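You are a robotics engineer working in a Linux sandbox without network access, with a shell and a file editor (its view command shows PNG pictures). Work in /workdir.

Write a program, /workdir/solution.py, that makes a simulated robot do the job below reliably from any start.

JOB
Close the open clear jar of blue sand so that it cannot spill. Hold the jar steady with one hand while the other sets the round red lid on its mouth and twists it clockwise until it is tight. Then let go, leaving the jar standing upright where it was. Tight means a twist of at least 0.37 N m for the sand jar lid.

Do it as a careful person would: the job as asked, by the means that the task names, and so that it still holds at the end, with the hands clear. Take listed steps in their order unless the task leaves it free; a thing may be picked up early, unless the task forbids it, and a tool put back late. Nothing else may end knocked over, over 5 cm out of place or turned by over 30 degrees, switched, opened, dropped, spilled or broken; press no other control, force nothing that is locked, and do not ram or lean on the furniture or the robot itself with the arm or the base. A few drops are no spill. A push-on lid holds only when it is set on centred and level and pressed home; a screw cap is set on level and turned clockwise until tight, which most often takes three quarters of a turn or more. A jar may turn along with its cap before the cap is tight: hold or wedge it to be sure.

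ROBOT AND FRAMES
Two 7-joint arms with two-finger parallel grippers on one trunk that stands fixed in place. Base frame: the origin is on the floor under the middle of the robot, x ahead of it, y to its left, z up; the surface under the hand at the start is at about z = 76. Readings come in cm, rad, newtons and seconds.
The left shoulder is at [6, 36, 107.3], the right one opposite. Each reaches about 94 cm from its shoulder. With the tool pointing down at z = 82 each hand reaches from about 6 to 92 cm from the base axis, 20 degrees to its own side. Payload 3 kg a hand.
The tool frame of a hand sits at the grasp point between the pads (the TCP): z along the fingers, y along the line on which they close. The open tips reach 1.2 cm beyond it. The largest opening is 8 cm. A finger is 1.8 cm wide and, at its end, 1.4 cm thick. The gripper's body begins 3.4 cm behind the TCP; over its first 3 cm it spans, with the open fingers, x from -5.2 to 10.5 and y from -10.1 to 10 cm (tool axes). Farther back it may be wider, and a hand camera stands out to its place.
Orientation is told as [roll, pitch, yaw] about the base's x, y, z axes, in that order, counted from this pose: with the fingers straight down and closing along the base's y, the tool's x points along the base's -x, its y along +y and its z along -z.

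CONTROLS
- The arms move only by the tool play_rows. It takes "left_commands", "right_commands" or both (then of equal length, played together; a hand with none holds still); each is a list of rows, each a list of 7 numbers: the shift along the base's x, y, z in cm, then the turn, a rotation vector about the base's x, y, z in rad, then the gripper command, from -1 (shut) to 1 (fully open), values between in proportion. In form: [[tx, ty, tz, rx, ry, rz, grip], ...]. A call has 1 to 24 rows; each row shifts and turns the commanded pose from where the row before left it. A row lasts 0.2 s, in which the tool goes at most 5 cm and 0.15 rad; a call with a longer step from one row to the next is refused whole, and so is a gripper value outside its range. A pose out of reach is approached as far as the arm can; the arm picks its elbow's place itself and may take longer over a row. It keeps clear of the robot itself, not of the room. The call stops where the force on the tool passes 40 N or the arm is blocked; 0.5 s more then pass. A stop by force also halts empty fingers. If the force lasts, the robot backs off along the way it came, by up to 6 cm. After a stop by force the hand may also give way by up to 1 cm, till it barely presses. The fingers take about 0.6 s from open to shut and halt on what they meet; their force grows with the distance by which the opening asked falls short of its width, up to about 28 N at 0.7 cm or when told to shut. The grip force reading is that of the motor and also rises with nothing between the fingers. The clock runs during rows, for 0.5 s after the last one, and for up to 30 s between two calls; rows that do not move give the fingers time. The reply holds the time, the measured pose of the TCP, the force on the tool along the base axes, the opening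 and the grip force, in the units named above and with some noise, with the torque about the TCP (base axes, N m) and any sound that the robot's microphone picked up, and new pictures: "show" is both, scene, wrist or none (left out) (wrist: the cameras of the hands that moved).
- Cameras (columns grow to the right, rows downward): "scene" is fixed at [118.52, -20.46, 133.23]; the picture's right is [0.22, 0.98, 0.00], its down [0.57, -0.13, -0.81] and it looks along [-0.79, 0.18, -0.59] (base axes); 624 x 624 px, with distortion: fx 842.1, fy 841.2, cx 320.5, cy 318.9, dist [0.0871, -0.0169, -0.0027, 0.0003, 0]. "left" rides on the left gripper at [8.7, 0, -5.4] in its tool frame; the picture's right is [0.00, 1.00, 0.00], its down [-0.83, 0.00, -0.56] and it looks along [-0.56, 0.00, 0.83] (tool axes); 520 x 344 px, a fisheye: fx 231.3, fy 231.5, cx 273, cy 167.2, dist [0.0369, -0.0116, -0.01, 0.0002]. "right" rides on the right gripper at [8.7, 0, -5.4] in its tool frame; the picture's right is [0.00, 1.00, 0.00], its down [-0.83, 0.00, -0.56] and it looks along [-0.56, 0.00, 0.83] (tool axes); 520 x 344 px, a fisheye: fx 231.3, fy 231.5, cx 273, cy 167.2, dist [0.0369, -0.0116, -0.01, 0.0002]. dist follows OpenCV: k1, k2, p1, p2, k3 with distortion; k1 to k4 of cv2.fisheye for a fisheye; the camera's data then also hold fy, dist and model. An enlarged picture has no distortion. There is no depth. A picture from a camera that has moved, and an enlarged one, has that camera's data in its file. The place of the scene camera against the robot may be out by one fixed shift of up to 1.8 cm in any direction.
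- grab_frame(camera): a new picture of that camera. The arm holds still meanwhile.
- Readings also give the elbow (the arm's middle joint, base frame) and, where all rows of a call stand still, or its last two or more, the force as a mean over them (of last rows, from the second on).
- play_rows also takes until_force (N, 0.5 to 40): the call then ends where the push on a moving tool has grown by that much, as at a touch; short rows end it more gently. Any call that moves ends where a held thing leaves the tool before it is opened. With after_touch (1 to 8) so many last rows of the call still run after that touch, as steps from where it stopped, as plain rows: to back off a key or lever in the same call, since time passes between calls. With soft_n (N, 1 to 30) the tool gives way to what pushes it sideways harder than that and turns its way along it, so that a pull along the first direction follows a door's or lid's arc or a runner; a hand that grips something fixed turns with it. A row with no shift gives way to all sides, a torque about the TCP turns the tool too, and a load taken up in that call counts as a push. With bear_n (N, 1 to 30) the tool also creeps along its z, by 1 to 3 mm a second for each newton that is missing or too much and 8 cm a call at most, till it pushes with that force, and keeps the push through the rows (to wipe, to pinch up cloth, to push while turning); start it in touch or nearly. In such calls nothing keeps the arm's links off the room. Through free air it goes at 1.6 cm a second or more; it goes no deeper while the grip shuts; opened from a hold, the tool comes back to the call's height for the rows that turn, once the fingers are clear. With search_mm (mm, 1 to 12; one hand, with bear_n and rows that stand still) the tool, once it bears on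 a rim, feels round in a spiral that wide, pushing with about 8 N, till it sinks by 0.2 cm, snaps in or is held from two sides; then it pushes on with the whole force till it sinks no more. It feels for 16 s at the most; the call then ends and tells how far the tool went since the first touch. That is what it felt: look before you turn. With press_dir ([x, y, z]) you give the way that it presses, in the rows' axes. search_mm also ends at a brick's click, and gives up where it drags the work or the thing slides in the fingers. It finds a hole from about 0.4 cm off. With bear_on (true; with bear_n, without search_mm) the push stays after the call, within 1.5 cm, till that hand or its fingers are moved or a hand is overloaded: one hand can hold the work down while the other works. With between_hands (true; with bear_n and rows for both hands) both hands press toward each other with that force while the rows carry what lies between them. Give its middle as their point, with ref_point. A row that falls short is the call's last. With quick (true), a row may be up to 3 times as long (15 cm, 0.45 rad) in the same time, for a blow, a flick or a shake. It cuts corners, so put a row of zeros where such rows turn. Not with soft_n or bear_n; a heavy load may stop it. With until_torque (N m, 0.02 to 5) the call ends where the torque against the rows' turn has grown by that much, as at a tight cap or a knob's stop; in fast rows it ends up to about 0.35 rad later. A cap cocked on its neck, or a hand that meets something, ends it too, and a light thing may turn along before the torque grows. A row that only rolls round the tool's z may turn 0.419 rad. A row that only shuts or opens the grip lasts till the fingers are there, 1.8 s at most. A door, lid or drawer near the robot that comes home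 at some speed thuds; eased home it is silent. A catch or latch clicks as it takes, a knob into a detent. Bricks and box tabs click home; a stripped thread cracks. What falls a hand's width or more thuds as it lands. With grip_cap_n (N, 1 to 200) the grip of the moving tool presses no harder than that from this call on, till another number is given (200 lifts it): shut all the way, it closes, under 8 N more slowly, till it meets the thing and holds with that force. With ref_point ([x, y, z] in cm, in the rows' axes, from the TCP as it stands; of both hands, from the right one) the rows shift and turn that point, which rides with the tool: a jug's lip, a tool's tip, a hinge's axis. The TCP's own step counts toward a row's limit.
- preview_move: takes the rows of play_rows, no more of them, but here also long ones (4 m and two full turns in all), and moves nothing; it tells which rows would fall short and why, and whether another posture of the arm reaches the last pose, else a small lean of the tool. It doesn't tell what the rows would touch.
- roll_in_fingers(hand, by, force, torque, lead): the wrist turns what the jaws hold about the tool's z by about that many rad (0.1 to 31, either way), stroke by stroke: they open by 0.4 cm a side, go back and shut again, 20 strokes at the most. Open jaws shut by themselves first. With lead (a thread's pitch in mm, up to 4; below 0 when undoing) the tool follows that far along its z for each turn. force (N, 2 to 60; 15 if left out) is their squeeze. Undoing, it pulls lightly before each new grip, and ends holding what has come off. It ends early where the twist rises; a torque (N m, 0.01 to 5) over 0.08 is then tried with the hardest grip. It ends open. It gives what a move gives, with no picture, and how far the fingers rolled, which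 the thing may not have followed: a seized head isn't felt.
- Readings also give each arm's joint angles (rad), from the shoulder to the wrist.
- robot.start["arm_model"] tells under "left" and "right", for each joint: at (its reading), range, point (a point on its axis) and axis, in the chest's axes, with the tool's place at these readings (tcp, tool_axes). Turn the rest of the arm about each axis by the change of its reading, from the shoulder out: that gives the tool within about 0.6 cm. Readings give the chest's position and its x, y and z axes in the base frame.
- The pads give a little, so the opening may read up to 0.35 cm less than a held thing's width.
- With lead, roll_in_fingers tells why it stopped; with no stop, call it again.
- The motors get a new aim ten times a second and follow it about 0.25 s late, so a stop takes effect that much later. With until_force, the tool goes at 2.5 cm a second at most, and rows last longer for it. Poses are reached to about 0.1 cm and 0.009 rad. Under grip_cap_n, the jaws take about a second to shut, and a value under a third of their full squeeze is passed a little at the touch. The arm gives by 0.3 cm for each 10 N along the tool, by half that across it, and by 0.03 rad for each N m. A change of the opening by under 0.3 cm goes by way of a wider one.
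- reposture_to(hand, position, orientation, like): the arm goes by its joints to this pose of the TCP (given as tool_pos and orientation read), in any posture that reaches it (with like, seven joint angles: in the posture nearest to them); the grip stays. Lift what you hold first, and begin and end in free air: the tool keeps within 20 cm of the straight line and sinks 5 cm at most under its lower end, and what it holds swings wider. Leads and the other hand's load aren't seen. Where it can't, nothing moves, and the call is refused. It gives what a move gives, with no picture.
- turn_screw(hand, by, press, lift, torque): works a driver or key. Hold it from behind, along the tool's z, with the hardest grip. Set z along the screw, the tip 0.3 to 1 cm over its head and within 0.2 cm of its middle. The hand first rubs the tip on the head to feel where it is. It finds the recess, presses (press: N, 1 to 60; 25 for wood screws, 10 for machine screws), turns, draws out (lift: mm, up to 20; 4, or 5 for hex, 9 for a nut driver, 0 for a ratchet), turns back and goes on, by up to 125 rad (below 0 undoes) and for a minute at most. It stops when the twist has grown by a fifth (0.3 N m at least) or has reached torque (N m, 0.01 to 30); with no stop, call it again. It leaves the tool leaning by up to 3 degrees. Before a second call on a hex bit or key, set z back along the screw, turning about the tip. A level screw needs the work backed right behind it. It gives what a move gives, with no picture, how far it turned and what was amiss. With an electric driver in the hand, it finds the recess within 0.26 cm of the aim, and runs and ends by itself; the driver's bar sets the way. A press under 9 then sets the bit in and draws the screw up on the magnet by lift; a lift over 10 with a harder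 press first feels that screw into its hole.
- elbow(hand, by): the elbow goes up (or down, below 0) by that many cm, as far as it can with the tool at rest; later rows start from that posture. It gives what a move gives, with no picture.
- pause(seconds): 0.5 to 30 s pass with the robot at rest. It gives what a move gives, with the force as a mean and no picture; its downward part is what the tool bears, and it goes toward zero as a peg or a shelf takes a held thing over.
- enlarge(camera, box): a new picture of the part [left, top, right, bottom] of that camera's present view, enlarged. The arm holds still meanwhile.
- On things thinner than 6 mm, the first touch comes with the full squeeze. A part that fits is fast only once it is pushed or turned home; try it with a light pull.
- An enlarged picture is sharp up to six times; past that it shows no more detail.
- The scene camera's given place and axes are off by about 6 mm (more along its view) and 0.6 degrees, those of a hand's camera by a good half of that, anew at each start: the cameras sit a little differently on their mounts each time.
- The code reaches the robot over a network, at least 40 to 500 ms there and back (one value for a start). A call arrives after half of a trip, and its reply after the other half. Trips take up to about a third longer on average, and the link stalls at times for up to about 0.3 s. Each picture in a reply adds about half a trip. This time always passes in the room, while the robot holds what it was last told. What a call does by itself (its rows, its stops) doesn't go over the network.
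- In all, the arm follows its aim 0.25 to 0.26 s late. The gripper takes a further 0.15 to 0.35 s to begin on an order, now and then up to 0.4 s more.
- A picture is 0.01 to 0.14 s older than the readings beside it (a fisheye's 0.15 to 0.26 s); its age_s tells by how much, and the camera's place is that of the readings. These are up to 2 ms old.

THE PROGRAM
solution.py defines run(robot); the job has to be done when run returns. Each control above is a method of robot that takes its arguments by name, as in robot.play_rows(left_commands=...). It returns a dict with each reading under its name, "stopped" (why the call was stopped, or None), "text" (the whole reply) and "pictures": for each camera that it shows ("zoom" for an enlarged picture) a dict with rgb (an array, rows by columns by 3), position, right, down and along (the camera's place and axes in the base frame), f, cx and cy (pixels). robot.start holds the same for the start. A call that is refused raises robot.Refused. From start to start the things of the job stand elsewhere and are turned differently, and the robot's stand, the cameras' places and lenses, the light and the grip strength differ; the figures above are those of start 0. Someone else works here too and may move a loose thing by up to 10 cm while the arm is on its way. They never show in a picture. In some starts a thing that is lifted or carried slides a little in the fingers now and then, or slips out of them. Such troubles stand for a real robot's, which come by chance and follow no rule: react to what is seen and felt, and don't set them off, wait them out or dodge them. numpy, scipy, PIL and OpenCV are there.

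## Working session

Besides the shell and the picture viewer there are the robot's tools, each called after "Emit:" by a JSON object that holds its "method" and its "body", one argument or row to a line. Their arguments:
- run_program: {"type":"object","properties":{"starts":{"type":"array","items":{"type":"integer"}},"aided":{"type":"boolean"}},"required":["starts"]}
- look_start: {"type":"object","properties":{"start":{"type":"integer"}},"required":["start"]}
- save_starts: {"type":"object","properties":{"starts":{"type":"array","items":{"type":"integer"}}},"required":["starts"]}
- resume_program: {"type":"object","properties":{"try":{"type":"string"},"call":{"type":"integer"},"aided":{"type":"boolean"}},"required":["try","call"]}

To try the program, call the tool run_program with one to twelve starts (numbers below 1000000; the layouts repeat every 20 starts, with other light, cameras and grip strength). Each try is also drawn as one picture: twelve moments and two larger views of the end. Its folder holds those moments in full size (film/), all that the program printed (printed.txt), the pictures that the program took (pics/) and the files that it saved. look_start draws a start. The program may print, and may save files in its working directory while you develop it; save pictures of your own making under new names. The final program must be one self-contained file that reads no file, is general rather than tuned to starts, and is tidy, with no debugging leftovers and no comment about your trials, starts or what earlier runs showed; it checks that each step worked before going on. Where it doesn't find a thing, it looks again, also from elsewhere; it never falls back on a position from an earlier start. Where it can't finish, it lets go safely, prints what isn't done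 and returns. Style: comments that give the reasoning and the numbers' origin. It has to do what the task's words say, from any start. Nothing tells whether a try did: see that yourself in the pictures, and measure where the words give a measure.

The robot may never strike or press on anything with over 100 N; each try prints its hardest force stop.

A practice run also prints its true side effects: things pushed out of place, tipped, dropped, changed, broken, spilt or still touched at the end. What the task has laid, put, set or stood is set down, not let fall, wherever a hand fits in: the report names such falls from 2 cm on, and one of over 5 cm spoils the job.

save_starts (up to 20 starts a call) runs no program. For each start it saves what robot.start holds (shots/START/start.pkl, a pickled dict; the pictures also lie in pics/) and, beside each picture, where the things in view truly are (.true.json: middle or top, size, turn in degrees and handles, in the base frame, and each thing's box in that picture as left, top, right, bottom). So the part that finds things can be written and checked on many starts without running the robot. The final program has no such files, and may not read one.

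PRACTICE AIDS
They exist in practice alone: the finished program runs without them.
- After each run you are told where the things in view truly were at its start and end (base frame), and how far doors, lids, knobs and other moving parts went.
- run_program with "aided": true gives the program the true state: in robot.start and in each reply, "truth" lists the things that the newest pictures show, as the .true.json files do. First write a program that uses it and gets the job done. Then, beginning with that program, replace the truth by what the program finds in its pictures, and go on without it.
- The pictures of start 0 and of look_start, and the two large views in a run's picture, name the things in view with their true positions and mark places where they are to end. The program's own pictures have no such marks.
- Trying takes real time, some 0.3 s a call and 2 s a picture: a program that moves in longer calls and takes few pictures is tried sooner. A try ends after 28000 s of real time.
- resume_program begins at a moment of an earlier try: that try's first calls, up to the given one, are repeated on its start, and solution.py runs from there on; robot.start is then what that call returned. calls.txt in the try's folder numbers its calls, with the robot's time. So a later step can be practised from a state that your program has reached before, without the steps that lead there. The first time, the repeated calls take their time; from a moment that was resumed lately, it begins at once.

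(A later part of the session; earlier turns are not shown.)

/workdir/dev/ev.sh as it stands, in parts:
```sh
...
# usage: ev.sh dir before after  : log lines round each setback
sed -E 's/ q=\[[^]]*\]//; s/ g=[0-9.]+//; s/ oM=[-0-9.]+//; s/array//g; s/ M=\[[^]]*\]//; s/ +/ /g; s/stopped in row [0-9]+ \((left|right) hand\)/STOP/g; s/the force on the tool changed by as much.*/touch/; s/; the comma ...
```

Emit:
{"method": "run_program", "body": {
  "starts": [63,64,65,66,67,75,77,69],
  "aided": true
}}

```text
start 63: the program ran to its end; ended at 804 s after 373 calls; force stops 0; side effects: sand jar/cap was dropped, not set down; picture: runs/019_start63/film.png
truly, at the start (base frame, cm): sand jar lid middle [65.0, 5.0, 76.7], turned -90.0 degrees; jar of blue sand middle [68.5, -13.0, 81.4], turned -180.0 degrees; green mat middle [74.8, 28.6, 76.1], its own corners [[82.3, 13.5, 76.1], [81.4, 43.5, 76.1], [80.8, 43.8, 76.3], [81.8, 13.8, 76.3]], 52% lying open
truly, at the end (base frame, cm): sand jar lid middle [62.8, 20.1, 76.7], turned -105.0 degrees; jar of blue sand middle [68.5, -13.1, 81.4], turned 154.0 degrees; green mat middle [74.8, 28.6, 76.1], its own corners [[82.3, 13.5, 76.1], [81.4, 43.5, 76.1], [80.8, 43.8, 76.3], [81.8, 13.8, 76.3]], 52% lying open; small usb plug middle [59.6, 57.7, 76.3], turned -30.0 degrees
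fault ('drop', 4.5, 92)
setback: the lid has left the fingers
setback: the right hand fell short of its goal
setback: the right hand fell short of its goal
setback: the left hand fell short of its goal
setback: the left hand fell short of its goal
setback: the left hand was stopped (stopped in row 1 (left hand): the force on the tool changed by as much as was asked; the commanded pose now lies on the row's line, as far along as the tool got)
setback: the left hand was stopped (stopped in row 1 (left hand): the force on the tool changed by as much as was asked; the commanded pose now lies on the row's line, as far along as the tool got)
setback: the left hand was stopped (stopped in row 1 (left hand): the force on the tool changed by as much as was asked; the commanded pose now lies on the row's line, as far along as the tool got)
setback: the left hand was stopped (stopped in row 1 (left hand): the force on the tool changed by as much as was asked; the commanded pose now lies on the row's line, as far along as the tool got)
setback: the left hand was stopped (stopped in row 1 (left hand): the force on the tool changed by as much as was asked; the commanded pose now lies on the row's line, as far along as the tool got)
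setback: the left hand was stopped (stopped in row 1 (left hand): the force on the tool changed by as much as was asked; the commanded pose now lies on the row's line, as far along as the tool got)
setback: the left hand was stopped (stopped in row 1 (left hand): the force on the tool changed by as much as was asked; the commanded pose now lies on the row's line, as far along as the tool got)
setback: the left hand was stopped (stopped in row 1 (left hand): the force on the tool changed by as much as was asked; the commanded pose now lies on the row's line, as far along as the tool got)
not done: the lid is not on the jar

start 64: the program ran to its end; ended at 276 s after 166 calls; force stops 0; side effects: none; picture: runs/019_start64/film.png
truly, at the start (base frame, cm): sand jar lid middle [70.0, 5.0, 76.7], turned -90.0 degrees; jar of blue sand middle [74.1, -23.0, 81.4], turned 10.0 degrees
truly, at the end (base frame, cm): sand jar lid middle [85.1, -18.9, 76.7], turned 104.0 degrees; jar of blue sand middle [74.2, -22.7, 81.4], turned -18.0 degrees; green mat middle [79.8, 28.6, 76.1], its own corners [[87.3, 13.5, 76.1], [86.4, 43.5, 76.1], [85.8, 43.8, 76.3], [86.8, 13.8, 76.3]], 52% lying open; top stock drawer middle [69.0, -32.0, 61.4], slid to 0.0 (shut 0.0, open 47.5); small usb plug middle [64.6, 57.7, 76.3], turned -30.0 degrees
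truly, parts that move: top stock drawer slides from 0 (shut) to 475 (open) mm: 0 at the start, 0 to 0 on the way, 0 at the end
fault ('drop', 4.5, 92)
setback: the lid has left the fingers
setback: the right hand fell short of its goal
setback: the right hand fell short of its goal
setback: the right hand fell short of its goal
setback: the right hand fell short of its goal
setback: the right hand fell short of its goal
setback: the right hand fell short of its goal
setback: the right hand fell short of its goal
setback: the right hand fell short of its goal
setback: the right hand fell short of its goal
setback: the right hand fell short of its goal
setback: the right hand fell short of its goal
setback: the right hand fell short of its goal
setback: the right hand fell short of its goal
setback: the right hand fell short of its goal
setback: the right hand fell short of its goal
setback: the right hand fell short of its goal
setback: the right hand fell short of its goal
setback: the right hand fell short of its goal
setback: the right hand fell short of its goal
setback: the right hand fell short of its goal
setback: the right hand fell short of its goal
setback: the right hand fell short of its goal
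setback: the right hand fell short of its goal
not done: the lid is not on the jar

start 65: the program ran to its end; ended at 328 s after 201 calls; force stops 1, the hardest at 40 N; side effects: none; picture: runs/019_start65/film.png
truly, at the start (base frame, cm): sand jar lid middle [70.0, 5.0, 76.7], turned -90.0 degrees; jar of blue sand middle [61.0, -10.0, 81.4], turned -90.0 degrees; green mat middle [79.8, 28.6, 76.1], its own corners [[87.3, 13.5, 76.1], [86.4, 43.5, 76.1], [85.8, 43.8, 76.3], [86.8, 13.8, 76.3]], 52% lying open
truly, at the end (base frame, cm): sand jar lid middle [61.1, -10.0, 86.5], turned 57.0 degrees; jar of blue sand middle [61.1, -10.0, 81.4], turned -90.0 degrees; green mat middle [79.8, 28.6, 76.1], its own corners [[87.3, 13.5, 76.1], [86.4, 43.5, 76.1], [85.8, 43.8, 76.3], [86.8, 13.8, 76.3]], 52% lying open; top stock drawer middle [69.0, -32.0, 61.4], slid to 0.0 (shut 0.0, open 47.5); small usb plug middle [64.6, 57.7, 76.3], turned -30.0 degrees
truly, parts that move: top stock drawer slides from 0 (shut) to 475 (open) mm: 0 at the start, 0 to 0 on the way, 0 at the end
fault ('drop', 5.5, 92)
setback: the left hand was stopped (stopped in row 6 (left hand): the held thing left the tool; the commanded pose is now the measured one)
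setback: the left hand was stopped (stopped in row 9 (left hand): the held thing left the tool; the commanded pose is now the measured one)
setback: the left hand was stopped (stopped in row 5 (left hand): the held thing left the tool; the commanded pose is now the measured one)
setback: the left hand was stopped (stopped in row 3 (left hand): the held thing left the tool; the commanded pose is now the measured one)
done: the lid is tight at 0.58 N m and the jar stands where it was

start 66: the program ran to its end; ended at 312 s after 159 calls; force stops 0; side effects: none; picture: runs/019_start66/film.png
truly, at the start (base frame, cm): sand jar lid middle [65.0, 5.0, 76.7], turned -90.0 degrees; jar of blue sand middle [75.7, -7.1, 81.4], turned 33.0 degrees; green mat middle [74.8, 28.6, 76.1], its own corners [[82.3, 13.5, 76.1], [81.4, 43.5, 76.1], [80.8, 43.8, 76.3], [81.8, 13.8, 76.3]], 52% lying open; top stock drawer middle [64.0, -32.0, 61.4], slid to 0.0 (shut 0.0, open 47.5)
truly, at the end (base frame, cm): sand jar lid middle [75.7, -7.0, 86.5], turned 72.0 degrees; jar of blue sand middle [75.7, -7.0, 81.4], turned 34.0 degrees; green mat middle [74.8, 28.6, 76.1], its own corners [[82.3, 13.5, 76.1], [81.4, 43.5, 76.1], [80.8, 43.8, 76.3], [81.8, 13.8, 76.3]], 52% lying open; small usb plug middle [59.6, 57.7, 76.3], turned -30.0 degrees
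truly, parts that move: top stock drawer slides from 0 (shut) to 475 (open) mm: 0 at the start, 0 to 0 on the way, 0 at the end
fault ('drop', 6.5, 92)
setback: the lid has left the fingers
done: the lid is tight at 0.56 N m and the jar stands where it was

start 67: the program ran to its end; ended at 286 s after 168 calls; force stops 0; side effects: none; picture: runs/019_start67/film.png
truly, at the start (base frame, cm): sand jar lid middle [65.0, 0.0, 76.7], turned -90.0 degrees; jar of blue sand middle [72.8, -22.2, 81.4], turned -42.0 degrees; green mat middle [74.8, 23.6, 76.1], its own corners [[82.3, 8.5, 76.1], [81.4, 38.5, 76.1], [80.8, 38.8, 76.3], [81.8, 8.8, 76.3]], 52% lying open; top clear bag middle [106.1, 5.8, 83.7], its own corners [[100.7, -0.6, 83.0], [110.0, -1.5, 83.1], [111.4, 11.8, 84.2], [102.0, 12.6, 83.8]], 100% lying open
truly, at the end (base frame, cm): sand jar lid middle [80.5, -23.2, 76.7], turned 103.0 degrees; jar of blue sand middle [73.1, -21.8, 81.4], turned -67.0 degrees; green mat middle [74.8, 23.6, 76.1], its own corners [[82.3, 8.5, 76.1], [81.4, 38.5, 76.1], [80.8, 38.8, 76.3], [81.8, 8.8, 76.3]], 52% lying open; small usb plug middle [59.6, 52.7, 76.3], turned -30.0 degrees; usb lead middle [70.3, 58.3, 76.2]
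fault ('drop', 3.7, 92)
setback: the lid has left the fingers
setback: the right hand fell short of its goal
setback: the right hand fell short of its goal
setback: the right hand fell short of its goal
setback: the right hand fell short of its goal
setback: the right hand fell short of its goal
setback: the right hand fell short of its goal
setback: the right hand fell short of its goal
setback: the right hand fell short of its goal
setback: the right hand fell short of its goal
setback: the right hand fell short of its goal
setback: the right hand fell short of its goal
setback: the right hand fell short of its goal
setback: the right hand fell short of its goal
setback: the right hand fell short of its goal
setback: the right hand fell short of its goal
setback: the right hand fell short of its goal
setback: the right hand fell short of its goal
setback: the right hand fell short of its goal
setback: the right hand fell short of its goal
setback: the right hand fell short of its goal
setback: the right hand fell short of its goal
setback: the right hand fell short of its goal
setback: the right hand fell short of its goal
not done: the lid is not on the jar

start 75: the program ran to its end; ended at 238 s after 145 calls; force stops 0; side effects: none; picture: runs/019_start75/film.png
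truly, at the start (base frame, cm): sand jar lid middle [65.0, 10.0, 76.7], turned -90.0 degrees; jar of blue sand middle [56.7, -5.0, 81.4], turned -90.0 degrees; green mat middle [74.8, 33.6, 76.1], its own corners [[82.3, 18.5, 76.1], [81.4, 48.5, 76.1], [80.8, 48.8, 76.3], [81.8, 18.8, 76.3]], 52% lying open
truly, at the end (base frame, cm): sand jar lid middle [56.7, -5.0, 86.4], turned 75.0 degrees; jar of blue sand middle [56.7, -5.0, 81.4], turned -90.0 degrees; green mat middle [74.8, 33.6, 76.1], its own corners [[82.3, 18.5, 76.1], [81.4, 48.5, 76.1], [80.8, 48.8, 76.3], [81.8, 18.8, 76.3]], 52% lying open
fault ('drop', 4.0, 92)
setback: the lid has left the fingers
done: the lid is tight at 0.59 N m and the jar stands where it was

start 77: the program ran to its end; ended at 275 s after 174 calls; force stops 0; side effects: none; picture: runs/019_start77/film.png
truly, at the start (base frame, cm): sand jar lid middle [75.0, 10.0, 76.7], turned -90.0 degrees; jar of blue sand middle [83.6, -2.5, 81.4], turned 120.0 degrees; top stock drawer middle [74.0, -27.0, 61.4], slid to 0.0 (shut 0.0, open 47.5)
truly, at the end (base frame, cm): sand jar lid middle [83.5, -2.4, 86.4], turned 96.0 degrees; jar of blue sand middle [83.5, -2.4, 81.4], turned 120.0 degrees; green mat middle [84.8, 33.6, 76.1], its own corners [[92.3, 18.5, 76.1], [91.4, 48.5, 76.1], [90.8, 48.8, 76.3], [91.8, 18.8, 76.3]], 52% lying open; top stock drawer middle [74.0, -27.0, 61.4], slid to 0.0 (shut 0.0, open 47.5)
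truly, parts that move: top stock drawer slides from 0 (shut) to 475 (open) mm: 0 at the start, 0 to 0 on the way, 0 at the end
fault ('drop', 5, 92)
setback: the left hand was stopped (stopped in row 4 (left hand): the held thing left the tool; the commanded pose is now the measured one)
setback: the left hand was stopped (stopped in row 6 (left hand): the held thing left the tool; the commanded pose is now the measured one)
done: the lid is tight at 0.56 N m and the jar stands where it was

start 69: the program ran to its end; ended at 568 s after 320 calls; force stops 0; side effects: sand jar/cap on the floor; picture: runs/019_start69/film.png
truly, at the start (base frame, cm): sand jar lid middle [65.0, 5.0, 76.7], turned -90.0 degrees; jar of blue sand middle [80.6, -25.9, 81.4], turned 154.0 degrees; green mat middle [74.8, 28.6, 76.1], its own corners [[82.3, 13.5, 76.1], [81.4, 43.5, 76.1], [80.8, 43.8, 76.3], [81.8, 13.8, 76.3]], 52% lying open
truly, at the end (base frame, cm): sand jar lid middle [41.1, -35.2, 3.7], turned 129.0 degrees; jar of blue sand middle [80.8, -25.6, 81.4], turned 157.0 degrees; green mat middle [74.8, 28.6, 76.1], its own corners [[82.3, 13.5, 76.1], [81.4, 43.5, 76.1], [80.8, 43.8, 76.3], [81.8, 13.8, 76.3]], 52% lying open; top stock drawer middle [64.0, -32.0, 61.4], slid to 0.0 (shut 0.0, open 47.5); small usb plug middle [59.6, 57.7, 76.3], turned -30.0 degrees
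truly, parts that move: top stock drawer slides from 0 (shut) to 475 (open) mm: 0 at the start, 0 to 0 on the way, 0 at the end; second stock drawer slides from 0 (shut) to 475 (open) mm: 0 at the start, 0 to 0 on the way, 0 at the end
fault ('drop', 3.0, 92)
setback: the left hand was stopped (stopped in row 6 (left hand): the held thing left the tool; the commanded pose is now the measured one)
setback: the lid has left the fingers
setback: the lid is nowhere to be seen
setback: the lid is nowhere to be seen
setback: the lid is nowhere to be seen
setback: the lid is nowhere to be seen
setback: the lid is nowhere to be seen
setback: the lid is nowhere to be seen
setback: the lid is nowhere to be seen
setback: the lid is nowhere to be seen
setback: the lid is nowhere to be seen
setback: the lid is nowhere to be seen
not done: the lid is not on the jar
```

```bash
cd /workdir && sh() { sed -E 's/ g=[0-9.]+//; s/ oM=[-0-9.]+//; s/array//g; s/ M=\[[^]]*\]//; s/ +/ /g; s/stopped in row [0-9]+ \((left|right) hand\)/STOP/g; s/the force on the tool changed by as much.*/touch/; s/; the commanded.*//' $1 | grep -v '^SAND' | cut -c1-200; }; echo 64; sh runs/019_start64/log.txt | awk '/^setback/{n++} n>=1&&n<3' | grep -v "^JAR" | tail -32; echo 63;  sh runs/019_start63/log.txt | awk '/^setback/{n++} n>=1&&n<6' | grep -E -B2 "^setback" 
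```

```text
64
 . t=140.0 l p=[64.14 19.94 91.97] F=[0.05 0.19 0.01] w=7.34 q=[ 0.28 0.35 -0.01 2.02 0. 0.77 0.27] 
FIT t=140 [64.2 19.97 91.24] err [0.1 0.07 0.04] inhand [-0. 0. 0.69] tilt [0.12 0.55] w 7.34 L[64.1, 19.9, 91.2]y73t180 J[66.3, -8.2, 81.4]y24t0
 . t=142.7 l p=[66.34 -8.11 92.04] F=[-0.4 -0.9 -0.4] w=7.34 q=[ 0.64 0.79 -0.01 1.28 0.01 1.07 1.14] 
 . t=144.6 l p=[66.29 -8.25 89.02] F=[0.1 0. 0. ] w=7.34 q=[ 0.64 0.83 -0.01 1.29 0.01 1.03 1.14] 
== turn_lid_over t=145
 . t=145.4 l p=[66.29 -8.25 89.04] F=[ 0.4 -0.5 0.3] w=7.34 q=[ 0.64 0.83 -0.01 1.29 0.01 1.03 1.14] 
 . t=147.4 l p=[66.29 -8.29 88.24] F=[-0.1 0. -0.4] w=7.34 q=[ 0.64 0.84 -0.01 1.29 0.01 1.01 1.14] STOP: touch
== leave_lid t=147
 . t=148.4 l p=[66.29 -8.29 88.23] F=[-0.07 -0.06 -0.1 ] w=8.02 q=[ 0.64 0.84 -0.01 1.29 0.01 1.01 1.14] 
 . t=149.9 l p=[66.26 -8.36 96.1 ] F=[-0.2 0. 0.2] w=8.02 q=[ 0.64 0.75 -0.01 1.24 0.01 1.15 1.15] 
 . t=153.3 l p=[64.11 19.92 95.99] F=[-0.1 0.5 -0.2] w=8.02 q=[ 0.29 0.29 -0.02 1.99 0.01 0.87 0.27] 
 . t=154.1 r p=[65.99 -8.68 81.67] F=[-0.12 0.16 0.18] w=7.5 q=[0.13 0.78 0.11 2.03 2.34 1.26 0.18] 
FIT t=154 [66.24 -8.29 87.59] err [-0.06 0.01 0.09] inhand [ -1.93 -28.25 8.36] tilt [-0.18 -0.89] w 8.02 L[66.3, -8.3, 87.5]y102t180 J[66.3, -8.2, 81.4]y24t0
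== leave_jar t=154
 . t=155.3 r p=[65.98 -8.68 81.66] F=[-0.12 0.16 0.09] w=7.99 q=[0.13 0.78 0.11 2.03 2.34 1.26 0.18] 
 . t=158.2 r p=[ 59.77 -17.75 81.81] F=[0.3 0.2 0.1] w=7.99 q=[0. 0.67 0.04 2.29 2.2 1.42 0.13] 
 . t=159.4 r p=[ 62.67 -13.89 87.67] F=[-0.4 -0.3 0. ] w=7.99 q=[0.05 0.55 0.1 2.26 2.26 1.29 0.22] 
 . t=160.2 r p=[ 62.55 -13.68 87.57] F=[ 0. -0.3 -0.8] w=7.99 q=[0.05 0.55 0.1 2.26 2.27 1.3 0.22] 
 . t=163.4 r p=[65.84 -8.74 87.68] F=[0.1 0.4 0.4] w=7.99 q=[0.13 0.62 0.12 2.12 2.34 1.21 0.24] 
 . t=165.0 r p=[65.83 -8.76 87.68] F=[ 0.16 -0.2 -0.02] w=7.31 q=[0.13 0.62 0.12 2.12 2.34 1.21 0.24] 
 . t=166.8 r p=[65.57 -9.08 92.72] F=[ 0.5 -0.5 0.4] w=7.31 q=[0.12 0.48 0.13 2.17 2.33 1.16 0.3 ] 
 . t=172.2 r p=[65.55 -9.03 92.74] F=[-0.3 -0.7 0. ] w=7.32 q=[-0.95 1.72 1.49 1.91 2.22 -0.01 2.08] 
 . t=175.0 r p=[65.43 -8.84 90.85] F=[ 1.5 -0.3 -0.4] w=7.32 q=[-0.95 1.72 1.45 1.91 2.21 0.03 2.06] 
 . t=176.7 r p=[65.43 -8.84 90.85] F=[-0.26 -0.06 -0.03] w=7.99 q=[-0.95 1.72 1.45 1.91 2.21 0.03 2.06] 
 . t=179.1 r p=[ 60.57 -14.98 93.87] F=[ 0.4 -0.5 0. ] w=7.99 q=[-1.19 1.69 1.46 2.12 2.32 -0.01 1.99] 
setback: the right hand fell short of its goal
== clear_hands t=179
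== leave_lid t=179
 . t=180.7 l p=[64.11 19.89 95.99] F=[-0.16 -0.05 0.15] w=8.02 q=[ 0.29 0.29 -0.02 1.99 0.01 0.87 0.27] 
== leave_jar t=181
 . t=181.7 r p=[ 60.58 -15.01 95.94] F=[ 0.3 -0.6 -0.1] w=7.99 q=[-1.19 1.63 1.49 2.14 2.36 0. 2. ] 
 . t=183.2 r p=[ 58.86 -17.86 95.84] F=[-0.5 -0.5 0.1] w=7.99 q=[-1.22 1.13 1.41 2.25 2.86 0.15 2.07] 
63
setback: the lid has left the fingers
--
 . t=198.7 r p=[65.41 -9.22 90.88] F=[-0.09 0.03 0.02] w=7.99 q=[-0.95 1.72 1.45 1.91 2.21 0.02 2.07] 
 . t=201.3 r p=[ 60.54 -15.64 93.87] F=[0. 0.2 0.2] w=7.99 q=[-1.2 1.7 1.46 2.12 2.32 -0.04 1.98] 
setback: the right hand fell short of its goal
--
 . t=203.6 r p=[ 60.72 -15.66 96.06] F=[0.6 0.1 0. ] w=7.99 q=[-1.2 1.64 1.49 2.13 2.37 -0.03 1.99] 
 . t=205.3 r p=[ 59. -18.27 95.78] F=[-0.3 0. 0.6] w=7.99 q=[-1.23 1.14 1.41 2.25 2.88 0.14 2.04] 
setback: the right hand fell short of its goal
--
LID t=263 (([ 68.89, -14.77, 76.71]), ([-0.01, 0.03, 0.01])) L[68.9, -14.8, 76.7]y96t180 J[62.7, -0.4, 81.4]y166t0
 . t=266.4 l p=[ 69.13 -15.08 93.08] F=[ 0.1 -0.4 0.4] w=7.99 q=[ 0.26 1.23 1.08 0.95 -1.36 1.36 -1.66] 
setback: the left hand fell short of its goal
--
LID t=282 (([ 68.9 , -14.77, 76.71]), ([-0. , 0.03, 0.01])) L[68.9, -14.8, 76.7]y96t180 J[62.7, -0.4, 81.4]y166t0
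 . t=284.8 l p=[ 68.5 -15.21 93.12] F=[ 1.5 -1.2 0.6] w=7.99 q=[ 0.24 1.23 1.1 0.98 -1.37 1.37 -1.64] 
setback: the left hand fell short of its goal
```

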